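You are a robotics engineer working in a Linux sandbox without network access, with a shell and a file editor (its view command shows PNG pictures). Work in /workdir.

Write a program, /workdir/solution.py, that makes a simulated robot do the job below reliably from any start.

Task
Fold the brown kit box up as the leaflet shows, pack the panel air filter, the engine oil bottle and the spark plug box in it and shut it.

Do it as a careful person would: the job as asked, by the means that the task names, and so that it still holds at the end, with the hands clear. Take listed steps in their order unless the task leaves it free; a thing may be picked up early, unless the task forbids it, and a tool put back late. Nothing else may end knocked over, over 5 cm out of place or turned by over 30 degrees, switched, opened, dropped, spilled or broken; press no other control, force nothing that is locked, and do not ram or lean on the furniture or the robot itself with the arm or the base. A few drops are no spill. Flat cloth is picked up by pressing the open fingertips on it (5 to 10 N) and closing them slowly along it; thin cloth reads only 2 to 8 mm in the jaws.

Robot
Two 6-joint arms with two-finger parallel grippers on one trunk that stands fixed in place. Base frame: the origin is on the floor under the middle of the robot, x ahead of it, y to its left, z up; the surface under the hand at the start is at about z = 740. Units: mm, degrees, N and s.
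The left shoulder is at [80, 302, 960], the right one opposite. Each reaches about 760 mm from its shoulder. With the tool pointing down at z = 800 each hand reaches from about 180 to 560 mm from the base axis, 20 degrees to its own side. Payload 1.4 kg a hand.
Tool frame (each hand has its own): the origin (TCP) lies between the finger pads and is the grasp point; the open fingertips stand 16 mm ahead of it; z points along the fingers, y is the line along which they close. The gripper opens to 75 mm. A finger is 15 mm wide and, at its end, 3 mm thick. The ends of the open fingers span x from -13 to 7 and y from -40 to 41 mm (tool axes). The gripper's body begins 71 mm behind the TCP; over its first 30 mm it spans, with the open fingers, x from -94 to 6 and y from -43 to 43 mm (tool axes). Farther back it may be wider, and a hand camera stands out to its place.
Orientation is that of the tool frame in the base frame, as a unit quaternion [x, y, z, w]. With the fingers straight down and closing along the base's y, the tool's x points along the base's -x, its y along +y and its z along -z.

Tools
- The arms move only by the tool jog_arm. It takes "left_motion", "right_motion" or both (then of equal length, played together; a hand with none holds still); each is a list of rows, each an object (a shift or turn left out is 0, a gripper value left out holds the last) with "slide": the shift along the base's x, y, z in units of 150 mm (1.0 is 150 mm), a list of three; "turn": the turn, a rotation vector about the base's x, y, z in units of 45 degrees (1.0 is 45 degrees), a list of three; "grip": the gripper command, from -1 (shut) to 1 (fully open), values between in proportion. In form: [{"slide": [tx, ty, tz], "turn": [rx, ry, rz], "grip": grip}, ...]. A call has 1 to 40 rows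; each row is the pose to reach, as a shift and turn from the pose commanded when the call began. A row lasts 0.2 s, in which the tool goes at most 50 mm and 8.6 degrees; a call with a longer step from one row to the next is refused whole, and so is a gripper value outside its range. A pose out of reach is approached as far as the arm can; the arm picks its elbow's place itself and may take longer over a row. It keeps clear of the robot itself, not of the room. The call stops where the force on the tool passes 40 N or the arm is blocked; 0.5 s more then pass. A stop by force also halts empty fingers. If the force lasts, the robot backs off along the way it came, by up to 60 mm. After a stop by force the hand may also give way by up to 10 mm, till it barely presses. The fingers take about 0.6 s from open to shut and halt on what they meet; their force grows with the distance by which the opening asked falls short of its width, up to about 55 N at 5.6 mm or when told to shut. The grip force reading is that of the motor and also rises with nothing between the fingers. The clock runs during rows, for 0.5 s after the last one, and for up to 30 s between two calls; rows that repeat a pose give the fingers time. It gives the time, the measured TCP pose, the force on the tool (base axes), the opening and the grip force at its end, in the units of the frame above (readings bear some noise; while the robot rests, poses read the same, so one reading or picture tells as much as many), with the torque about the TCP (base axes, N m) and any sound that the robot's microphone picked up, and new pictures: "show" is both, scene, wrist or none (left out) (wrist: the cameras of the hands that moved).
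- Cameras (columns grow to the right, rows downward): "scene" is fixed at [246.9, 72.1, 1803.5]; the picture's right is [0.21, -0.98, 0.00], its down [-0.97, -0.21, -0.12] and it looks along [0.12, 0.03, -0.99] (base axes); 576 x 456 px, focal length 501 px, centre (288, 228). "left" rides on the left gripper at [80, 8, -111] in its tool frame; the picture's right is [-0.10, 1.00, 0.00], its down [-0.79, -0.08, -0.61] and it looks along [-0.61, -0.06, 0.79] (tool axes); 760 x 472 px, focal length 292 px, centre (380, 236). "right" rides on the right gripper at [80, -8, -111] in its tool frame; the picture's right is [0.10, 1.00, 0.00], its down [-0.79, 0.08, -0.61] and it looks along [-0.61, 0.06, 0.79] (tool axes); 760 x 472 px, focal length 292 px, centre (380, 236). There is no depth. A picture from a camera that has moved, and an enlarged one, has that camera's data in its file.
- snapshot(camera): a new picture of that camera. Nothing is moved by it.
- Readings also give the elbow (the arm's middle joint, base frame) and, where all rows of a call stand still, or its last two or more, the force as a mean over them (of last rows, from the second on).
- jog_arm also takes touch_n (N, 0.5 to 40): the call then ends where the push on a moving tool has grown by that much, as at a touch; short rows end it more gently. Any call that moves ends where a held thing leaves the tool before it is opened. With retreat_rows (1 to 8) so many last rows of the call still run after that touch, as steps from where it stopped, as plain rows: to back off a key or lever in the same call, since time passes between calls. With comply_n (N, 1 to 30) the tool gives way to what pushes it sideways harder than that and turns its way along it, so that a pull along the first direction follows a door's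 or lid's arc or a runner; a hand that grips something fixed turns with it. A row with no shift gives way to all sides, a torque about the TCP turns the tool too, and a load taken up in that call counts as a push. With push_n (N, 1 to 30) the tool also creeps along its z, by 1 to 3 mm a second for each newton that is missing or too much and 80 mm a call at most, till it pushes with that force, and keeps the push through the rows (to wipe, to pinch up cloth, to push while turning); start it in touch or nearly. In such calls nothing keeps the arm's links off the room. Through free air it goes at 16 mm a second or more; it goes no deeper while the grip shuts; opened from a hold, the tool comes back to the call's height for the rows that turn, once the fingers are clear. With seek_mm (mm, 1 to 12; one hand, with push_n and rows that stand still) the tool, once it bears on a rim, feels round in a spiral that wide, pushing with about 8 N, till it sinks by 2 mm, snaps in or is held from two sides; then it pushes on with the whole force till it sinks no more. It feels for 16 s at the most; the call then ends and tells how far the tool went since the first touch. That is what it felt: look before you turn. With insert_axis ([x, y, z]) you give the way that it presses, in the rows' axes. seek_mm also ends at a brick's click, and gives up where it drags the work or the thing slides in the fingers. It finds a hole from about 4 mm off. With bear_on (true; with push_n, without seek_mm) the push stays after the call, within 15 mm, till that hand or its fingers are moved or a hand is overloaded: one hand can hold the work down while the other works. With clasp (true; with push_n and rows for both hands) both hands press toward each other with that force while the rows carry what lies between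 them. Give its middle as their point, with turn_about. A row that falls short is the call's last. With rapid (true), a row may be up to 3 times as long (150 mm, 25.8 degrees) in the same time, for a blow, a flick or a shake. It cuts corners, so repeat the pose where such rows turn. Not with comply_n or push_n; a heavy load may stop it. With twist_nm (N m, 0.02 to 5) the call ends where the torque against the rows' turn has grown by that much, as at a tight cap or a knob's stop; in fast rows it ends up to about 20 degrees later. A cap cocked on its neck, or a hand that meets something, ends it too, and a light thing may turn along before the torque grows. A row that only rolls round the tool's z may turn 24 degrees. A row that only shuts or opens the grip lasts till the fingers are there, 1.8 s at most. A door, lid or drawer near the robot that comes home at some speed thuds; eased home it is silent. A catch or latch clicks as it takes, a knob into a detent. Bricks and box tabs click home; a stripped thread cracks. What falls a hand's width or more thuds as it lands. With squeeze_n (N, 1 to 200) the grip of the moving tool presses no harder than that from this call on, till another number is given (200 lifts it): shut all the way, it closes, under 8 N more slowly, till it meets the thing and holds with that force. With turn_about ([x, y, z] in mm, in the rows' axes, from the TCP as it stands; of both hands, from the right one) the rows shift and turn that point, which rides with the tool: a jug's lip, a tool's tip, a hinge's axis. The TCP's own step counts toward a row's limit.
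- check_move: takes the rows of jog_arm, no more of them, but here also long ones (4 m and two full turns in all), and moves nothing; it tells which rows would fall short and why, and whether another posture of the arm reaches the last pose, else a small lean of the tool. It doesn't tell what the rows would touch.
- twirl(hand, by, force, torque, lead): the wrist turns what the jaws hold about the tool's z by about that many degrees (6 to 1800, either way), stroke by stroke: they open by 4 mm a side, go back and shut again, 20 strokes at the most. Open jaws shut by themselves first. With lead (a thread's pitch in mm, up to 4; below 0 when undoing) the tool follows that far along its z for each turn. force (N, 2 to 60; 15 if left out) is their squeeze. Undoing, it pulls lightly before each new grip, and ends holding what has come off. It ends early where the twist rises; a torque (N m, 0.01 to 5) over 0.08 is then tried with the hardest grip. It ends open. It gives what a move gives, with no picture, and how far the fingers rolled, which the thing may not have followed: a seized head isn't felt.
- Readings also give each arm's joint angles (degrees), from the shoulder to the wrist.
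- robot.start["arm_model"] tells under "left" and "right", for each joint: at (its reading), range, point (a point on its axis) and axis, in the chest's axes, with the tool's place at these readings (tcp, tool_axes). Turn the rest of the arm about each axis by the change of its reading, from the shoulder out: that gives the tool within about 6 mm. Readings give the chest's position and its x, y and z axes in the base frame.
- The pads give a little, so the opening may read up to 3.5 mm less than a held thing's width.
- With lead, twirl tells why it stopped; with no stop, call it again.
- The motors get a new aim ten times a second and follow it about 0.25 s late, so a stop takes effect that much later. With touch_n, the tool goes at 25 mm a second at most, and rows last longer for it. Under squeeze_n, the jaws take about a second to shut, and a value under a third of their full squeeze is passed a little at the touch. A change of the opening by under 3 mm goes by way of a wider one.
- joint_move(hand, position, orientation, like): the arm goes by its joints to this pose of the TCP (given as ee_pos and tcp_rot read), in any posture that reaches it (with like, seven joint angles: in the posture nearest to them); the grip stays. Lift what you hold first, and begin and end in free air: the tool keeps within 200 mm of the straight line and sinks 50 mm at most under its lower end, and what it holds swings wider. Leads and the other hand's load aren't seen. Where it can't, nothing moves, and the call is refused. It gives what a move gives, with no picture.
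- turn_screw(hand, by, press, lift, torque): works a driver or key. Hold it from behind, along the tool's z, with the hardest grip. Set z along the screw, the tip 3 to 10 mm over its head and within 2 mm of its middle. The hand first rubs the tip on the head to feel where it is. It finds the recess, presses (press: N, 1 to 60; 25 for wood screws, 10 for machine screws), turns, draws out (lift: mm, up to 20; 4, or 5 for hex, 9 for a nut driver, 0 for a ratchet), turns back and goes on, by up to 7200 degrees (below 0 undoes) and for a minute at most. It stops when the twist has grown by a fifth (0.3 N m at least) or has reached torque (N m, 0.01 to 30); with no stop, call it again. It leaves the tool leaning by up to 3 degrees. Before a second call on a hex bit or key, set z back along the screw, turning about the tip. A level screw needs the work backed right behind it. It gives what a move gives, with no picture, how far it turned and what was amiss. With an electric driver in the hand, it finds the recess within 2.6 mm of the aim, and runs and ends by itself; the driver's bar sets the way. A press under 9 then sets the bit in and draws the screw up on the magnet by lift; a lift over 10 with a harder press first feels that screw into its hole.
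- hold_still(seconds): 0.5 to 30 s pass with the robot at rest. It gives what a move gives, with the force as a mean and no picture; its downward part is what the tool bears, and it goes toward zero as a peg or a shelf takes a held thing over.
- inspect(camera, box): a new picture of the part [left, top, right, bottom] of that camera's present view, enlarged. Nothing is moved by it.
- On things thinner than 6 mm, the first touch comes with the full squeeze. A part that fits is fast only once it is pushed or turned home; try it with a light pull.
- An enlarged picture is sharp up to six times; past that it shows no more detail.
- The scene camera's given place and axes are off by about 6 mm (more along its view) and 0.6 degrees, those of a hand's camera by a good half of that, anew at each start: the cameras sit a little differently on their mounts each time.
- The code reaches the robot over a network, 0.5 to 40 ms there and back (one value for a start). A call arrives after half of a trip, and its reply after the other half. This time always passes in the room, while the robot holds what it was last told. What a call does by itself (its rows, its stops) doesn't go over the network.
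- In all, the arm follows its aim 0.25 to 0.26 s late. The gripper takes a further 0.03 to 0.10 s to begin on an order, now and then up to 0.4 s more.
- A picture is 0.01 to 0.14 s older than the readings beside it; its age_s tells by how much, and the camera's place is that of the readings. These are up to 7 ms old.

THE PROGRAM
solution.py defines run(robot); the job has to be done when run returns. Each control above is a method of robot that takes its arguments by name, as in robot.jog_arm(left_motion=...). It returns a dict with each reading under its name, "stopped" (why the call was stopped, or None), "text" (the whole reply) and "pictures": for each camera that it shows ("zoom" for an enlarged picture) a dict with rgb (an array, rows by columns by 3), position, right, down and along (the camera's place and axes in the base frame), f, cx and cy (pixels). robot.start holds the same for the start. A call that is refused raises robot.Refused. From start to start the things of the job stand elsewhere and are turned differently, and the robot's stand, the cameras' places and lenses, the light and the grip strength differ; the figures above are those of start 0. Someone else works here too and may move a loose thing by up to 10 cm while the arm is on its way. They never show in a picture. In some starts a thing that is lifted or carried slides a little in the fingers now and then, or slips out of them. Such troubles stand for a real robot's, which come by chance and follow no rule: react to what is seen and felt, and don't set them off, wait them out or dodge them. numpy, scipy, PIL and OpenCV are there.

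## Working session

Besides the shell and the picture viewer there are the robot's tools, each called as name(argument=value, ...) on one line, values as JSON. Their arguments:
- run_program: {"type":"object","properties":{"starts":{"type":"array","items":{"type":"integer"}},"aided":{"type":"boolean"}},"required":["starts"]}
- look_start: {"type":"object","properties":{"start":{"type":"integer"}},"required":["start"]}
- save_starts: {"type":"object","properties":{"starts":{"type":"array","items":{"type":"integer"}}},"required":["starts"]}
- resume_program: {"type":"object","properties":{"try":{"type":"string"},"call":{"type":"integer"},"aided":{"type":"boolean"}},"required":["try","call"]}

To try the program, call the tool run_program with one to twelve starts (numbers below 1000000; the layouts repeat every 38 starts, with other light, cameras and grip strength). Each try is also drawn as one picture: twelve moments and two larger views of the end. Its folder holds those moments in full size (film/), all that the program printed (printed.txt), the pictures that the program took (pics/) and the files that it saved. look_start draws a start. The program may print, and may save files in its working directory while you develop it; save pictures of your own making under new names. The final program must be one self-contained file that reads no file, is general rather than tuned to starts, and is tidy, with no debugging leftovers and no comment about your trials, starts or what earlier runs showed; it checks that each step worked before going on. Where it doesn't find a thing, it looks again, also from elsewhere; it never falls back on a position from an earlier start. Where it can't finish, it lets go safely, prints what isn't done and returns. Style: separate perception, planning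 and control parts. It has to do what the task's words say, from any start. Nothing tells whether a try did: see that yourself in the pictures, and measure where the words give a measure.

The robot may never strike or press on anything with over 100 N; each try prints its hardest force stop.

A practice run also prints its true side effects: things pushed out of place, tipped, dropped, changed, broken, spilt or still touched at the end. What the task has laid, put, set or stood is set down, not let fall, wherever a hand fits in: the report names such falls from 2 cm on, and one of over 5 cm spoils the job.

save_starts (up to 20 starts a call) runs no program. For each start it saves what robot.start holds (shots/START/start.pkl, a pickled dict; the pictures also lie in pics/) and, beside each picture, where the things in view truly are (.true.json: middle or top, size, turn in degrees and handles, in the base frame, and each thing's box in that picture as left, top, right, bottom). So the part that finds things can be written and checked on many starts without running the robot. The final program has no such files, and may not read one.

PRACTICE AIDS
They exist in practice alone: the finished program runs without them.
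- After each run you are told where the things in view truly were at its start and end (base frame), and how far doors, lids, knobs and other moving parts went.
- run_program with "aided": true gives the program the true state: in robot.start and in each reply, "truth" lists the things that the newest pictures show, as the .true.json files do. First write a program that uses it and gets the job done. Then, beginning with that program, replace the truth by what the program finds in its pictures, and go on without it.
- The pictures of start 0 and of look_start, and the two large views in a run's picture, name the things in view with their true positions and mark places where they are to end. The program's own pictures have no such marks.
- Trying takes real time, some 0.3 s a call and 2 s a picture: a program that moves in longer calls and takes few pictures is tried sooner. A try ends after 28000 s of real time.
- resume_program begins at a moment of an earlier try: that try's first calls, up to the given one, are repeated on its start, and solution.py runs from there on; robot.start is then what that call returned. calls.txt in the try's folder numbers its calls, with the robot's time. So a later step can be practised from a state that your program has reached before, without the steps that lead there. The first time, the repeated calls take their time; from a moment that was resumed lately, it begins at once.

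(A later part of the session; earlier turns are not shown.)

```bash
cd /workdir && wc -l src/* && ls && cat mk && cat src/i_job.py
```

```text
  106 src/a_geometry.py
  147 src/b_arm.py
   98 src/c_box.py
  213 src/d_see.py
  172 src/e_fit.py
  211 src/f_plan.py
  296 src/g_control.py
  593 src/h_skills.py
  103 src/i_job.py
 1939 total
dev
dev_old1
dev_old2
dt
ed
lg
lib.py
mk
pics
runs
sd
shots
solution.py
src
start0
tmp
#!/bin/bash
# usage: ./mk 'python settings' [extra files]   |   ./mk final
cd /workdir
if [ "$1" = final ]; then cat src/*.py > solution.py; else s="$1"; shift; (cat src/*.py dev/harness.py "$@"; echo "$s") > solution.py; fi
(cat src/*.py dev/harness.py dev/geom.py) > lib.py
python3 -c "import solution" && python3 -m pyflakes solution.py 2>/dev/null | head
# ======================================================================================================
# The job
# ======================================================================================================

class Step(NamedTuple):
    """A piece of work: what it does, the skill that does it, and the folds that it should leave."""
    name: str
    skill: object
    arguments: tuple = ()
    folds: dict = {}
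    tries: int = 4


def wall_step(world):
    folds = world.folds
    for part in sorted(world.parts, key=lambda part: world.parts[part].pose[0, 3]):
        if (footprint(world.parts[part].corners()) & busy_cells(world.box, world.bench)).any():
            return Step(f"move the {part.name} aside", park_part, (part,), tries=6)
    if folds["back"] < 25 and (apart(world.box, world.bench.crosswise) > (22, 6)).any():
        return Step("slide the blank between the hands", slide_blank, tries=9)
    if folds["front"] < 7:
        return Step("pry the front wall off the table", pry_front_wall, folds={"front": 13})
    if folds["back"] + folds["lid"] < 10:
        return Step("pry the lid off the table", pry_lid, folds={"lid": 18})
    if folds["back"] < WALL_UP:
        return Step("fold the back wall up", fold_back_wall, folds={"back": 76, "lid": 0})
    return Step("fold the front wall up", fold_front_wall, folds={"front": 84})


def next_step(world):
    """The first step of the leaflet that isn't seen to be done."""
    folds = world.folds
    if min(folds["front"], folds["back"]) < WALL_UP:
        return wall_step(world)
    if gape_of(folds) < 4:
        return None
    if gape_of(folds) < 55:
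        return Step("tuck the flap in and shut the lid", tuck_in, folds={"lid": 95, "tuck": 84})
    if (apart(world.box, world.bench.facing) > (18, 6)).any():
        return Step("turn the box to face the robot", carry_box, tries=6)
    for hand in HANDS:
        ears = {hand + " front ear": 102, hand + " back ear": 101}
        if min(folds[ear] for ear in ears) < EAR_IN and not side_stands(folds, hand):
            return Step(f"fold the {hand} ears in", fold_ears, (hand,), {**ears, "front": 75, "back": 69})
    for hand in HANDS:
        if not side_stands(folds, hand):
            squared = {**square_side(hand), "front": 85, "back": 86}
            return Step(f"roll the {hand} side wall over", fold_side_wall, (hand,), squared, tries=7)
    for part in world.parts:
        return Step(f"pack the {part.name}", pack_part, (part,), tries=6)
    return Step("fold the wings in and lower the lid", lower_lid,
                folds={"lid": 59, "tuck": 39, "left wing": 87, "right wing": 87})


def prepare(world):
    for _ in range(3):
        if world.calibrate():
            break
    world.survey(PARTS)
    things = [apply(world.box, at_height(OUTLINE))] + [seen.corners() for seen in world.parts.values()]
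    world.table = map_table([world.snapshot(name) for name in ("scene", *HANDS)], things)
    world.bench = plan_bench(world.table)


def attempt(world, name, action, *arguments):
    """Tells whether an action went through. After a mishap the hands let go and withdraw."""
    try:
        action(world, *arguments)
        world.arms.rest()
    except Mishap as mishap:
        print(f"Trying to {name}: {mishap}")
        world.arms.withdraw()
        return False
    return True


def review(world, step):
    world.look(step.folds)
    if step.skill in (park_part, pack_part):
        world.survey(list(world.parts))


def work(world):
    """Takes one step after the other, and looks after each what has come of it."""
    tries = collections.Counter()
    while step := next_step(world):
        tries[step.name] += 1
        if tries[step.name] > step.tries:
            raise Mishap(f"could not {step.name}")
        attempt(world, step.name, step.skill, *step.arguments)
        if not any(attempt(world, "look at the work", review, step) for _ in range(2)):
            raise Mishap(f"lost sight of the work after trying to {step.name}")


def run(robot):
    world = World(robot)
    try:
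        prepare(world)
        work(world)
        print("The box is folded, packed and shut.")
    except Mishap as mishap:
        print(f"Not done: {mishap}.")
        world.arms.withdraw()
```

```bash
cd /workdir && cat src/h_skills.py
```

```text
# ======================================================================================================
# Control: handling the parts
# ======================================================================================================

def take_part(world, part, hand, frame, hold):
    """Looks at a part once more from just above it and grips it. Gives the frame that it was taken in."""
    arms = world.arms
    arms.swing(hand, raised(frame @ hold, HOVER))
    arms.grip(hand, 75)
    seen = find_part(world.snapshot(hand), part)
    if seen is None:
        raise Mishap(f"the {part.name} isn't under the hand")
    world.parts[part] = seen
    found = min((seen.pose, seen.pose @ planar(0, 0, 180)), key=lambda T: apart(T, frame)[1])
    if apart(found, frame).max() > 25 or not arms.model[hand].reaches(found @ hold, 1):
        raise Mishap(f"the {part.name} has moved")
    arms.move({hand: [raised(found @ hold, seen.size[2] + 8), found @ hold]})
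    arms.grip(hand, 0, squeeze=PART_SQUEEZE)
    if abs(arms.opening(hand) - seen.size[1]) > 6:
        raise Mishap(f"the fingers missed the {part.name}")
    return found


def carry_part(world, part, hand, path):
    """Takes the held part along a path and sets it down at the end, or back at the start if the way is blocked."""
    arms, width, passed = world.arms, world.arms.opening(hand), [world.arms.goal[hand].T]
    try:
        for T in path[:-1]:
            arms.move({hand: T}, carrying=True)
            passed.append(T)
        arms.move({hand: path[-1]}, speed=70, carrying=True)
        if arms.where(hand)[2, 3] > path[-1][2, 3] + 7:
            raise Mishap(f"something lies under the {part.name}")
    except Mishap:
        if arms.opening(hand) > width - 4:
            arms.move({hand: passed[::-1]}, speed=100, carrying=True)
        raise
    arms.grip(hand, width + 8)
    arms.move({hand: raised(path[-1], 80)})


def carrying_height(world):
    return 12 + max(seen.size[2] for seen in world.parts.values())


def pull_part(world, part):
    plan = plan_pull(world.arms.model, world.parts[part])
    if plan is None:
        raise Mishap(f"the {part.name} is out of reach")
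    (hand, start, end), arms = plan, world.arms
    arms.swing(hand, drawn_back(raised(start, 25), 45))
    arms.move({hand: Aim(raised(start, 15), opening=0)})
    level = arms.feel_table({hand: start})[hand] + 3
    arms.move({hand: [raised(start, level), raised(end, level)]}, speed=70)
    arms.move({hand: [raised(blend(end, start, 0.2), height) for height in (10, 60)]})


def park_part(world, part):
    """Lays a part down beside the place of work, turned so that it can be packed from there."""
    plan = plan_parking(world.arms.model, world.parts[part], taken_cells(world, part))
    if plan is None:
        return pull_part(world, part)
    hand, frame, hold, spot = plan
    frame, height = take_part(world, part, hand, frame, hold), carrying_height(world)
    return carry_part(world, part, hand, [raised(frame @ hold, height), raised(spot @ hold, height), spot @ hold])


def pack_part(world, part):
    seen = world.parts[part]
    grasp = next(plan_grasps(world.arms.model, seen.pose, (PACKING_PITCH, 35)), None)
    if grasp is None:
        park_part(world, part)
        return
    hand, frame, hold = grasp
    frame, height = take_part(world, part, hand, frame, hold), carrying_height(world)
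    slot, beside = slot_pose(world.box, part, seen.size), world.box @ planar(-170 * SIDE[hand], -8, 90)
    way = [raised(frame, height), raised(beside, 72), raised(slot @ planar(-6, 0, 0), 70), raised(slot, 45), slot]
    world.brought.add(part)
    carry_part(world, part, hand, [T @ hold for T in way])
    world.arms.move({hand: raised(beside @ planar(-30, 0, 0) @ hold, 110)})


# ======================================================================================================
# Control: moving the blank and raising its front and back walls
# ======================================================================================================

def slide_blank(world):
    """Slides the flat blank between two fingertips that stand on the table."""
    arms, pairs = world.arms, NOOK_PAIRS if max(world.folds.values()) < 7 else NOOK_PAIRS[:1]
    task = arms.model, world.box, world.bench.crosswise, world.table, pairs
    plan = plan_slide(*task, clearance=55) or plan_slide(*task, clearance=35)
    if plan is None:
        raise Mishap("the blank is out of the hands' reach")
    fingers, way = plan
    first, last = ({finger.hand: finger.pose(station) for finger in fingers} for station in (way[0], way[-1]))
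    along = [first] + [{finger.hand: finger.pose(station, -4) for finger in fingers} for station in way]
    for hand in HANDS:
        arms.swing(hand, raised(first[hand], 60))
    arms.move({hand: Aim(raised(first[hand], 10), opening=0) for hand in HANDS}, settle=3)
    levels = arms.feel_table(first)
    for poses in along:
        arms.move({hand: raised(poses[hand], levels[hand] - 0.2) for hand in HANDS}, speed=60)
        for hand in HANDS:  # a fingertip that drags on the table digs in, unless it is eased off
            levels[hand] += np.clip((arms.force(hand)[2] - 5) / 3, 0, 2)
    world.box = way[-1]
    arms.move({hand: [raised(blend(along[-1][hand], last[hand], 0.5), 3), raised(last[hand], 50)] for hand in HANDS})


def arc(u, crease, radius, angle, behind=0.0):
    """A place behind a flap that turns up about a crease along u."""
    return np.array([u, crease + radius * cos(angle) + behind * sin(angle), radius * sin(angle) - behind * cos(angle)])


def arc_force(angle, turning, inward=0.0):
    return np.array([0, -turning * sin(angle) - inward * cos(angle), turning * cos(angle) - inward * sin(angle)])


class Pin:
    """A shut hand that pins the box to the table with its fingertips."""

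    def __init__(self, world, hand, place, stance, point=(6, 2, 16), press=20):
        self.arms, self.hand, self.side = world.arms, hand, Side(world.box, hand)
        self.place, self.stance, self.point, self.press = np.add(place, CARD / 2 * EZ), stance, point, press

    def above(self, height, outward=0):
        return self.side.aim(self.place + [0, outward, height], self.stance, self.point, opening=0)

    def against(self, force=(0, 0, 0)):
        """Presses down and takes up most of the force that the other hand exerts."""
        return self.side.aim(self.place, self.stance, self.point, (-0.7 * force[0], 0.7 * force[1], -self.press), 0)

    def take(self):
        self.arms.move({self.hand: self.above(12)}, settle=2)
        self.arms.move({self.hand: [self.above(-1.5), self.against()]}, speed=80)

    def leave(self, height=80, outward=0):
        self.arms.move({self.hand: [self.above(0), self.above(12), self.above(height, outward)]})


def pry(world, hand, pin, u, length, lift, stages, curl=0.0):
    """Lifts a flat flap by friction on its cut edge, so far that it keeps a gap for a fingertip."""
    arms, side = world.arms, Side(world.box, hand)

    def pad(angle, gap=0, height=0, force=(0, 0, 0)):
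        radius = length * (1 - curl * (angle / 40) ** 2) + gap
        return side.aim(arc(u, 59, radius, angle, CARD / 2) + height * EZ, (0, 5.5), (0, 20, 16), force, 40)

    arms.swing(hand, pad(0, 6, 70).T)
    arms.move({hand: pad(0, 5, 10)}, settle=1)
    level = arms.feel_table({hand: pad(0, 5).T})[hand]
    for top, thrust in stages:
        arms.move({hand: [pad(0, 5, level - 1), pad(0, -8, level - 1)]}, speed=40)
        angles = np.r_[0, np.linspace(0, top, 5)]
        forces = [arc_force(angle, lift * min(1, angle / 14) - 3 * (angle == 0), thrust) for angle in angles]
        arms.move({hand: [pad(angle, 0, level, force) for angle, force in zip(angles, forces)],
                   pin.hand: [pin.against(force) for force in forces]}, speed=90)
        arms.move({hand: [pad(top / 3, force=arc_force(0, 0, thrust / 2)), pad(top / 4, 8)],
                   pin.hand: [pin.against()] * 2}, speed=80)
    arms.move({hand: [pad(0, 14, 45), pad(0, 20, 130)]})


def pry_front_wall(world):
    pin = Pin(world, "right", (-25, 20, 0), (15, 25), (6, 0, 16), 22)
    world.arms.swing(pin.hand, pin.above(90).T)
    pin.take()
    pry(world, "left", pin, -25, 58.4, 4.7, ((19, 14), (32, 12)))
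    pin.leave(90)


def pry_lid(world):
    pin = Pin(world, "left", (-20, 15, 0), (20, 55))
    world.arms.swing(pin.hand, pin.above(80).T)
    pin.take()
    pry(world, "right", pin, -20, WALL + LID + TUCK, 1.3, ((26, 7.5), (42, 7)), 0.08)
    pin.leave()


class Pusher:
    """A shut hand whose tip gets under the front or back wall and turns it about its crease."""

    def __init__(self, world, hand, u, last_lean):
        self.arms, self.hand, self.side = world.arms, hand, Side(world.box, hand)
        self.u, self.last_lean = u, last_lean

    def tip(self, v, z, lean=58, force=(0, 0, 0)):
        """Far out to the side the wrist is turned toward the robot, away from what stands at the table's back."""
        return self.side.aim((self.u, v, z), (20, lean, np.interp(v, (200, 290), (0, -22))), (3, 0, 16), force, 0)

    def behind(self, angle, force=(0, 0, 0)):
        return self.tip(*arc(0, 59, 49, angle, 4)[1:], np.interp(angle, (20, 138), (58, self.last_lean)), force)

    def wedge(self, pin):
        self.arms.move({self.hand: self.tip(126, 3)}, speed=80)
        self.arms.move({self.hand: [self.tip(116, 3), self.tip(108, 4)],
                        pin.hand: [pin.against(), pin.against((0, -8, 0))]}, speed=60)

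    def turn(self, pin, first, last):
        angles = np.linspace(first, last, 2 + int((last - first) / 10))
        forces = [arc_force(angle, min(5.3, (angle - first) / 4 + 1)) for angle in angles]
        self.arms.move({self.hand: list(map(self.behind, angles, forces)), pin.hand: list(map(pin.against, forces))},
                       speed=80)

    def release(self, pin, last):
        angles = np.linspace(last, 0.45 * last, 6)[1:]
        self.arms.move({self.hand: list(map(self.behind, angles)), pin.hand: [pin.against()] * 5}, speed=100)


def fold_back_wall(world):
    """Lifts the lid out of the way and bends the back wall well past upright, since it springs back."""
    arms, push = world.arms, Pusher(world, "right", -20, 35)
    pin = Pin(world, "left", (-10, 5, 0), (0, 50), (0, 2, 16))
    arms.swing(pin.hand, pin.above(80).T)
    arms.swing(push.hand, push.tip(330, 70, 50).T)
    pin.take()
    arms.move({push.hand: [push.tip(315, 20, 50), push.tip(300, 8)]}, settle=1)
    lifting = ((20, 140), (40, 140), (58, 130), (66, 95), (66, 40))
    arms.move({push.hand: [push.tip(255, 12)] + [push.tip(*arc(0, 117, r, angle, 3)[1:]) for angle, r in lifting]})
    push.wedge(pin)
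    push.turn(pin, 12, 80)
    push.release(pin, 80)
    pin.leave(15)
    pin = Pin(world, "left", (-10, 45, 0), (0, 54), (0, 2, 16))
    pin.take()
    push.turn(pin, 40, 145)
    pin.leave(25, 30)
    arms.move({pin.hand: [pin.side.aim(arc(-10, -14, 95, angle, 3) + 36 * EZ, (10, 70)) for angle in (15, 35, 55, 70)]})
    arms.wait(3)
    arms.move({pin.hand: pin.above(40, 30)})
    pin.take()
    push.release(pin, 145)
    arms.move({push.hand: [push.tip(140, 30), push.tip(260, 80, 40)]})
    pin.leave(70, 100)


def over_the_lid(world):
    """The way of the right hand to the middle of the box that lies crosswise."""
    side = Side(world.box, "right")
    return [side.aim((-60, 260, 260), (28, 20)).T, side.aim((-35, 10, 250), (28, 0)).T]


def fold_front_wall(world):
    arms, push = world.arms, Pusher(world, "left", -30, 52)
    pin = Pin(world, "right", (-30, 10, 0), (28, 0), (6, 0, 16))
    arms.swing(push.hand, push.tip(170, 80).T)
    arms.move({pin.hand: over_the_lid(world) + [pin.above(150)]})
    pin.take()
    arms.move({push.hand: push.tip(140, 25)}, settle=1)
    push.wedge(pin)
    push.turn(pin, 12, 145)
    arms.wait(8)
    push.release(pin, 145)
    arms.move({push.hand: [push.tip(140, 40), push.tip(200, 120, 40)]})
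    pin.leave(100)
    arms.move({pin.hand: over_the_lid(world)[::-1]})


def carry_box(world):
    """Takes the box by its front wall and sets it down facing the robot."""
    arms, start, goal, wall = world.arms, world.box, world.bench.facing, world.folds["front"]
    crosswise = apart(start, goal)[1] > 40
    grasp = rot(EX, 90 - wall) @ rot(EY, 25) @ rot(EZ, 180) @ DOWN

    def grip(box, height, opening=None):
        return Aim(box @ tool_at(grasp, (40, -59 - height * cos(wall), height * sin(wall))), opening=opening)

    if crosswise:
        arms.move({"right": over_the_lid(world)})
    else:
        arms.swing("right", grip(start, 110).T)
    arms.move({"right": grip(start, 90, 60)}, settle=1)
    arms.move({"right": grip(start, 30)})
    arms.pinch("right", "the front wall")
    arms.move({"right": [grip(blend(start, goal, t), 31) for t in np.linspace(0, 1, 9)]}, speed=80, carrying=True)
    world.box = goal
    arms.grip("right", 50)
    arms.move({"right": grip(goal, 120)})


# ======================================================================================================
# Control: the ears and the side walls
# ======================================================================================================

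# Pitch, lean, turn and roll of the hand with the back (1) or front (-1) ear at 0, 60, 110 and 150 degrees.
EAR_STANCES = {1: ((10, 35, 35, 38), (55, 45, 20, 5), (0, 0, 0, 0), (0, -15, -45, -60)),
               -1: ((35, 25, 5, -5), (10, 20, 25, 24), (0, 0, 0, 0), (-60, -55, -40, -20))}


def ear_aim(side, end, angle, push=0):
    """The shut fingertips behind the back or front ear as it stands at an angle."""
    wall, radius, height = 80 - 4 * end, np.interp(angle, (60, 110), (44, 41)), np.interp(angle, (80, 140), (24, 10))
    _, v, inward = arc(0, 90, radius, angle, 4)
    place = end * (59 + height * cos(wall) - inward * sin(wall)), v, height * sin(wall) + inward * cos(wall)
    stance = [np.interp(angle, (0, 60, 110, 150), values) for values in EAR_STANCES[end]]
    return side.aim(place, stance, force=(-end * push * cos(angle), -push * sin(angle), 0), opening=0)


def fold_ears(world, hand):
    """Lays those ears of one side that still stand out flat against their walls, from where they spring back."""
    arms, side = world.arms, Side(world.box, hand)
    pin = Pin(world, other(hand), (-10, 125, 0), (20, 30), press=14)
    arms.swing(pin.hand, pin.above(90).T)
    pin.take()

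    def fold(end, far, near):
        start = ear_aim(side, end, -25)
        arms.swing(hand, pose(place=side.vector(far)) @ start.T)
        arms.move({hand: [Aim(pose(place=side.vector(near)) @ start.T, opening=0), start]})
        arms.move({hand: [ear_aim(side, end, angle, np.clip(angle / 15, 0, 1.5)) for angle in range(-10, 171, 15)]})
        arms.wait(6)

    if world.folds[hand + " back ear"] < EAR_IN:
        fold(1, (-10, 50, 65), (0, 30, 0))
        arms.move({hand: [ear_aim(side, 1, angle) for angle in range(150, 59, -15)] + [side.aim((0, 150, 80), (30, 30))]})
    if world.folds[hand + " front ear"] < EAR_IN:
        fold(-1, (0, 0, 80), (0, 0, 45))
        way_back = ((150, 8), (130, 18), (110, 20), (90, 22), (90, 70))
        arms.move({hand: [raised(ear_aim(side, -1, angle).T, z) for angle, z in way_back]})
    pin.leave(90)


def wall_aim(side, angle, push=0):
    """Angles up to 90 raise the outer wall; the next 180 roll the inner wall over with the inner finger."""
    radius = np.interp(angle, (30, 90, 150, 195, 240, 265), (43, 37, 37, 43, 39, 30))
    outer, rim, behind = min(angle, 90), angle - max(angle - 90, 0) / 2, np.interp(angle, (150, 200), (4, 1.4))
    place = arc(0, 93.2, WALL, outer) + arc(0, 0, 6.8, rim) + arc(0, 0, radius, angle, behind)
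    opening = max(0, np.interp(angle, (110, 160), (0, 1)) * (np.interp(angle, (180, 230), (104, 95)) - place[1]))
    stance = np.interp(angle, (20, 130), (15, 34)), np.interp(angle, (20, 90, 170, 215), (58, 45, 15, 0))
    return side.aim(place, stance, (0, -opening / 2, 16), arc_force(angle, push), opening)


class Clamp:
    """A hand that grips the box on its own side and can tip it about the outermost edge there."""

    def __init__(self, world, hand, T, edge, point, press):
        self.arms, self.hand, self.side = world.arms, hand, Side(world.box, hand)
        self.T, self.edge, self.point, self.press = T, edge, apply(inv(T), self.side.point(point)), press

    def tipped(self, angle):
        return self.side.tipped(self.T, self.edge, angle)

    def against(self, force=(0, 0, 0)):
        return Aim(self.T, self.side.vector((0, 0.7 * force[1], -self.press)), self.point)

    def leave(self):
        self.arms.move({self.hand: self.T})
        self.arms.grip(self.hand, 36)
        self.arms.move({self.hand: [raised(self.T, 48), raised(drawn_back(self.T, 40), 48)]})


def clamp_back_ear(world, hand):
    """Grips the back ear and with it draws the back wall upright."""
    arms, side, corner = world.arms, Side(world.box, hand), (59, 88, 0)

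    def grip(wall, height=0, opening=None):
        T = hinge(side.point(corner), side.axes @ EY, 92 - wall) @ side.aim((24, 85, 16), (46, 0, -7)).T
        return Aim(raised(T, height), opening=opening)

    arms.swing(hand, grip(80, 80).T)
    arms.move({hand: [grip(76, 55, 40)] * 3 + [grip(68), grip(68, opening=10)]}, settle=1)
    arms.pinch(hand, "the back ear", squeeze=6)
    arms.move({hand: [grip(74), grip(80), grip(86), grip(92), grip(92, -3), grip(92)]}, speed=50)
    arms.pinch(hand, "the back ear")
    return Clamp(world, hand, grip(87.5).T, 215, (59, 40, 0), 7)


def clamp_side_wall(world, hand):
    T = Side(world.box, hand).aim((0, 90, 36), (25, 0), (0, 0, 0)).T
    world.arms.swing(hand, drawn_back(T, 85))
    world.arms.move({hand: [Aim(drawn_back(T, 60), opening=50)] * 3 + [T]})
    world.arms.pinch(hand, "the side wall", squeeze=25)
    return Clamp(world, hand, T, 95, (0, 90, 36), 10)


def right_front_wall(world, hand):
    """Pinches the front wall upright."""
    arms, side = world.arms, Side(world.box, hand)

    def grip(u, back=0, opening=None):
        return side.aim((u, 42, 30), (0, 35, 0, 90), (0, 0, 16 + back), opening=opening)

    arms.swing(hand, grip(-68, 90).T)
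    arms.move({hand: [grip(-68, 65, 50)] * 3 + [grip(-68), grip(-63, opening=24), grip(-59, opening=8)]}, settle=1)
    arms.pinch(hand, "the front wall")
    arms.grip(hand, 40)
    arms.move({hand: grip(-59, 90)})


def seat_tabs(world, hand):
    """Pinches the double wall shut and strokes down it, which draws the inner wall's tabs into their slots."""
    arms, side = world.arms, Side(world.box, hand)

    def grip(z, pull=0):
        return side.aim((0, 89, z), (34, 0), force=(0, 0, -pull))

    for squeeze in (25, 32, 40):
        arms.pinch(hand, "the side wall")
        arms.move({hand: grip(33)})
        arms.grip(hand, 0, squeeze)
        with contextlib.suppress(Mishap):
            arms.move({hand: [grip(28, 10), grip(14, 18), grip(14, 4)]}, speed=50)
        arms.grip(hand, 20)
        if arms.clicks >= TABS:
            break
        arms.move({hand: grip(32)})
    arms.move({hand: side.aim((0, 89, 75), (20, 0))})


def press_rim(world, hand):
    """Presses on the rim's inner edge, so that the tabs click home."""
    side = Side(world.box, hand)
    stages = ((75, 0), (60, 0), (59, 21), (59, 21), (60, 0), (75, 0))
    pressing = [side.aim((0, 85, z), (20, 0, 0, -60), force=(0, 0, -force), opening=0) for z, force in stages]
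    world.arms.move({hand: pressing + [side.aim((-30, 120, 130), (22, 10, 0, -30))]}, speed=100)


def get_under_side_wall(world, hand, clamp):
    """Tips the box so that the fingertips get under the flat side wall."""
    arms, side = world.arms, Side(world.box, hand)
    arms.swing(hand, side.aim((0, 250, 60), (15, 58, -10)).T)
    before = world.snapshot(clamp.hand)
    arms.move({hand: side.aim((0, 240, 10), (15, 58, -10), opening=0), clamp.hand: clamp.tipped(6)}, settle=2)
    arms.move({hand: side.aim((0, 200, 10), (15, 58))})
    arms.move({clamp.hand: [clamp.T, clamp.against()]}, speed=60)
    if card_change(before, world.snapshot(clamp.hand)) > 0.3:
        raise Mishap("the box has turned in the grip")


def refold_side_wall(world, hand, clamp):
    """Stands up a side wall that has sprung half open, and slides the parted fingers down over its rim."""
    arms, side = world.arms, Side(world.box, hand)

    def astride(z, lean, opening, out=0):
        return Aim(side.tipped(side.aim((0, 95, z), (34, lean), (0, opening / 2, 16)).T, 93.2, out), opening=opening)

    path = [astride(42, 22, 44, out) for out in np.linspace(100 - world.folds[hand + " outer"], 0, 5)]
    arms.swing(hand, drawn_back(path[0].T, 70))
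    arms.move({hand: Aim(drawn_back(path[0].T, 40), opening=44), clamp.hand: clamp.against()}, settle=2)
    arms.move({hand: path}, speed=80)
    for stage in ((52, 30, 24), (50, 10, 22), (42, 0, 22), (34, 0, 22), (30, 0, 16)):
        arms.move({hand: astride(*stage)}, speed=60)
        if arms.lag(hand) > 18:
            raise Mishap("the side wall doesn't give way")


def roll_side_wall(world, hand, clamp):
    """Pushes the side wall up and over in sweeps, and checks after each that it has followed."""
    side = Side(world.box, hand)
    for angles in (range(15, 106, 15), (122, 135), (150, 165), (180, 195), (210,), (225, 240), (250, 260)):
        pushes = np.interp(angles, (15, 30, 90, 110, 180, 230), (0, 1.5, 1.5, 2.5, 3.5, 0))
        world.arms.move({hand: [wall_aim(side, angle, push) for angle, push in zip(angles, pushes)],
                         clamp.hand: [clamp.against(force) for force in map(arc_force, angles, pushes)]}, speed=80)
        if world.arms.lag(hand) > 14:
            raise Mishap("the side wall doesn't give way")


def fold_side_wall(world, hand):
    """Raises a side wall, rolls it over the ears and locks it, while the other hand holds the box."""
    arms, other_stands = world.arms, side_stands(world.folds, other(hand))
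    arms.clicks = 0
    clamp = (clamp_side_wall if other_stands else clamp_back_ear)(world, other(hand))
    if world.folds[hand + " rim"] + world.folds[hand + " inner"] > 25:
        refold_side_wall(world, hand, clamp)
    else:
        if not other_stands:
            arms.move({clamp.hand: clamp.against()})
            right_front_wall(world, hand)
        get_under_side_wall(world, hand, clamp)
        roll_side_wall(world, hand, clamp)
    seat_tabs(world, hand)
    press_rim(world, hand)
    clamp.leave()


# ======================================================================================================
# Control: the lid
# ======================================================================================================

HELD_GAPE = 90


def flap_aim(box, hand, flap, gape, angle, back=0, opening=None):
    """A grip on the tuck flap or on a hand's own lid wing, or the pose that far back from it."""
    s, name = -SIDE[hand], flap if flap == "tuck" else f"{hand} {flap}"
    slant, x, y = (50, 25, 252) if flap == "tuck" else (40, 121, 189)
    along, across = np.array([-s * sin(slant), -cos(slant), 0]), np.array([s * cos(slant), -sin(slant), 0])
    grip = tool_at(np.c_[across, np.cross(along, across), along], (s * x, y, 0), (0, 0, 16 + back))
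    return Aim(panel_poses(box, {"back": 87, "lid": 93 - gape, name: angle})[name] @ grip, opening=opening)


def wing_aims(box, stages, hands=HANDS):
    return {hand: [flap_aim(box, hand, "wing", *stage) for stage in stages] for hand in hands}


def crease_tuck(world, wing):
    """Bends the tuck flap with the left hand while the right one holds the lid by its wing."""
    arms, box, tuck = world.arms, world.box, world.folds["tuck"]
    arms.swing("left", flap_aim(box, "left", "tuck", HELD_GAPE, tuck, 70).T)
    arms.move({"left": [flap_aim(box, "left", "tuck", HELD_GAPE, tuck, back, 70) for back in (70, 70, 70, 0)]})
    arms.pinch("left", "the tuck flap")
    stages = ((92, 30), (95, 60), (97, 84), (97, 84), (94, 60), (HELD_GAPE, 40))
    arms.move({"left": [flap_aim(box, "left", "tuck", *stage) for stage in stages],
               "right": [flap_aim(box, "right", "wing", stage[0], wing) for stage in stages]})
    arms.grip("left", 40)
    arms.move({"left": flap_aim(box, "left", "tuck", *stages[-1], 82)})


def on_tuck(side, gape, height=0, push=0):
    """The shut fingertips on the tuck flap, close to its crease."""
    flap = rot(EY, gape - 36)
    place = [62, -20, WALL + height] + rot(EY, gape) @ [-LID, 0, 0] + flap @ [-14, 0, CARD / 2]
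    return side.aim(place, (0, 25, 0, 75), (6, 0, 16), -push * flap @ EZ, 0)


def lower_lid(world):
    """Folds the tuck flap and the wings in and lowers the lid till the wings run inside the side walls."""
    arms, box, folds = world.arms, world.box, world.folds
    sides = {hand: Side(box, hand) for hand in HANDS}

    def take_wing(hand, gape):
        wing = folds[hand + " wing"]
        arms.move(wing_aims(box, [(min(gape, HELD_GAPE), wing, 60, 70)] * 3 + [(min(gape, 94), wing)], [hand]))
        arms.pinch(hand, "the lid's wing")
        arms.move(wing_aims(box, [(HELD_GAPE, wing)], [hand]))

    def leave_wing(hand):
        arms.grip(hand, 24)
        arms.move({hand: [flap_aim(box, hand, "wing", 50, 92, 26), sides[hand].aim((-40, 135, 100), (72, 0))]})

    arms.swing("right", flap_aim(box, "right", "wing", HELD_GAPE, folds["right wing"], 60).T)
    take_wing("right", gape_of(folds))
    if folds["tuck"] < 30:
        crease_tuck(world, folds["right wing"])
    else:
        arms.swing("left", flap_aim(box, "left", "wing", HELD_GAPE, folds["left wing"], 60).T)
    take_wing("left", HELD_GAPE)
    arms.move(wing_aims(box, ((90, 20), (89, 40), (86, 60), (78, 80), (74, 93))))
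    arms.move(wing_aims(box, ((66, 93), (58, 92), (49, 92))))
    leave_wing("right")
    side = sides["right"]
    arms.move({"right": [side.aim((-30, 130, 185), (15, 20, 0, 45), opening=0), on_tuck(side, 49, 35), on_tuck(side, 49, 2)]})
    leave_wing("left")
    arms.move({"left": sides["left"].aim((-60, 200, 130), (45, 15))})
    arms.move({"right": [on_tuck(side, gape, 0, 3) for gape in (45, 35, 25, 15, 8)]}, speed=80)
    arms.move({"right": [on_tuck(side, 28), on_tuck(side, 40, 15), on_tuck(side, 40, 45)]})


def ramp_aim(side, gape, tuck, push=0, back=0):
    """The sloping back of one finger against the tuck flap's edge, which slides down it as the flap folds."""
    edge = [63, -28, WALL] + rot(EY, gape) @ [-LID, 0, 0] + rot(EY, gape - tuck) @ [-TUCK, 0, CARD / 2]
    roll, nod = np.interp(tuck, (45, 85), (70, 90)), np.interp(tuck, (85, 105), (0, 5))
    place = edge - [back + np.interp(roll, (70, 90), (15, 7)), 0, np.interp(tuck, (40, 105), (13, 17))]
    slope = np.interp(tuck, (45, 105), (38, 15))
    return side.aim(np.maximum(place, [-np.inf, -np.inf, 62]), (0, 15, 0, roll, nod), (0, 15, 16),
                    (push * cos(slope), 0, -push * sin(slope)), 30)


def on_lid(side, gape, height=0, push=0):
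    lid = rot(EY, gape)
    return side.aim([62, 42, WALL] + lid @ [-78, 0, CARD / 2 + height], (-8, 52), (6, 2, 16), -push * lid @ EZ, 0)


def tuck_in(world):
    """The right hand folds the tuck flap under and guides it like a shoehorn while the left one lowers the lid."""
    arms, left, right = world.arms, Side(world.box, "left"), Side(world.box, "right")
    gape, tuck = gape_of(world.folds), world.folds["tuck"]
    nod = np.interp(gape, (30, 36), (8, 12))

    def horn(u, z, opening=0, force=(0, 0, 0)):
        return right.aim((u, -28, z), (0, 15, 0, 90, nod), (0, opening / 2, 16), force, opening)

    pin = Pin(world, "left", (10, 86, WALL), (10, 26), press=24)
    arms.swing("left", pin.above(50, 50).T)
    arms.swing("right", raised(ramp_aim(right, gape, tuck, back=20).T, 80))
    arms.move({"left": pin.above(30, 30)}, settle=2)
    pin.take()
    arms.move({"right": ramp_aim(right, gape, tuck, back=8)})
    stages = [(angle, np.interp(angle, (40, 60, 90), (2, 4, 4.5))) for angle in np.linspace(tuck, 104, 7)]
    arms.move({"right": [ramp_aim(right, gape, *stage) for stage in stages],
               "left": [pin.against((push, 0, 0)) for _, push in stages]}, speed=60)
    arms.move({"right": horn(-56, 50, 30, (3, 0, 0))}, speed=60)
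    arms.move({"right": horn(-58, 50, 12, (2, 0, 0))}, speed=60, settle=1)
    arms.pinch("right", "the front wall", squeeze=10)
    pin.leave(40, 20)
    arms.move({"right": horn(-62, 50, 0, (0, 0, -3)), "left": left.aim((15, 110, 140), (5, 45))})
    arms.move({"left": on_lid(left, gape + 6, 15)})
    arms.move({"left": [on_lid(left, gape + 3)] + [on_lid(left, g, 0, 12) for g in np.linspace(gape, 9, 5)]}, speed=30)
    arms.grip("right", 12)
    arms.move({"right": [horn(-62, 66, 12), horn(-72, 85, 12)]}, speed=60)
    arms.move({"right": right.aim((-80, 100, 140), (0, 25, 0, 90))})
    arms.move({"left": [on_lid(left, 4, 0, 12), on_lid(left, -1, 0, 22)]}, speed=50)
    arms.move({"left": on_lid(left, 0, 70)})
```

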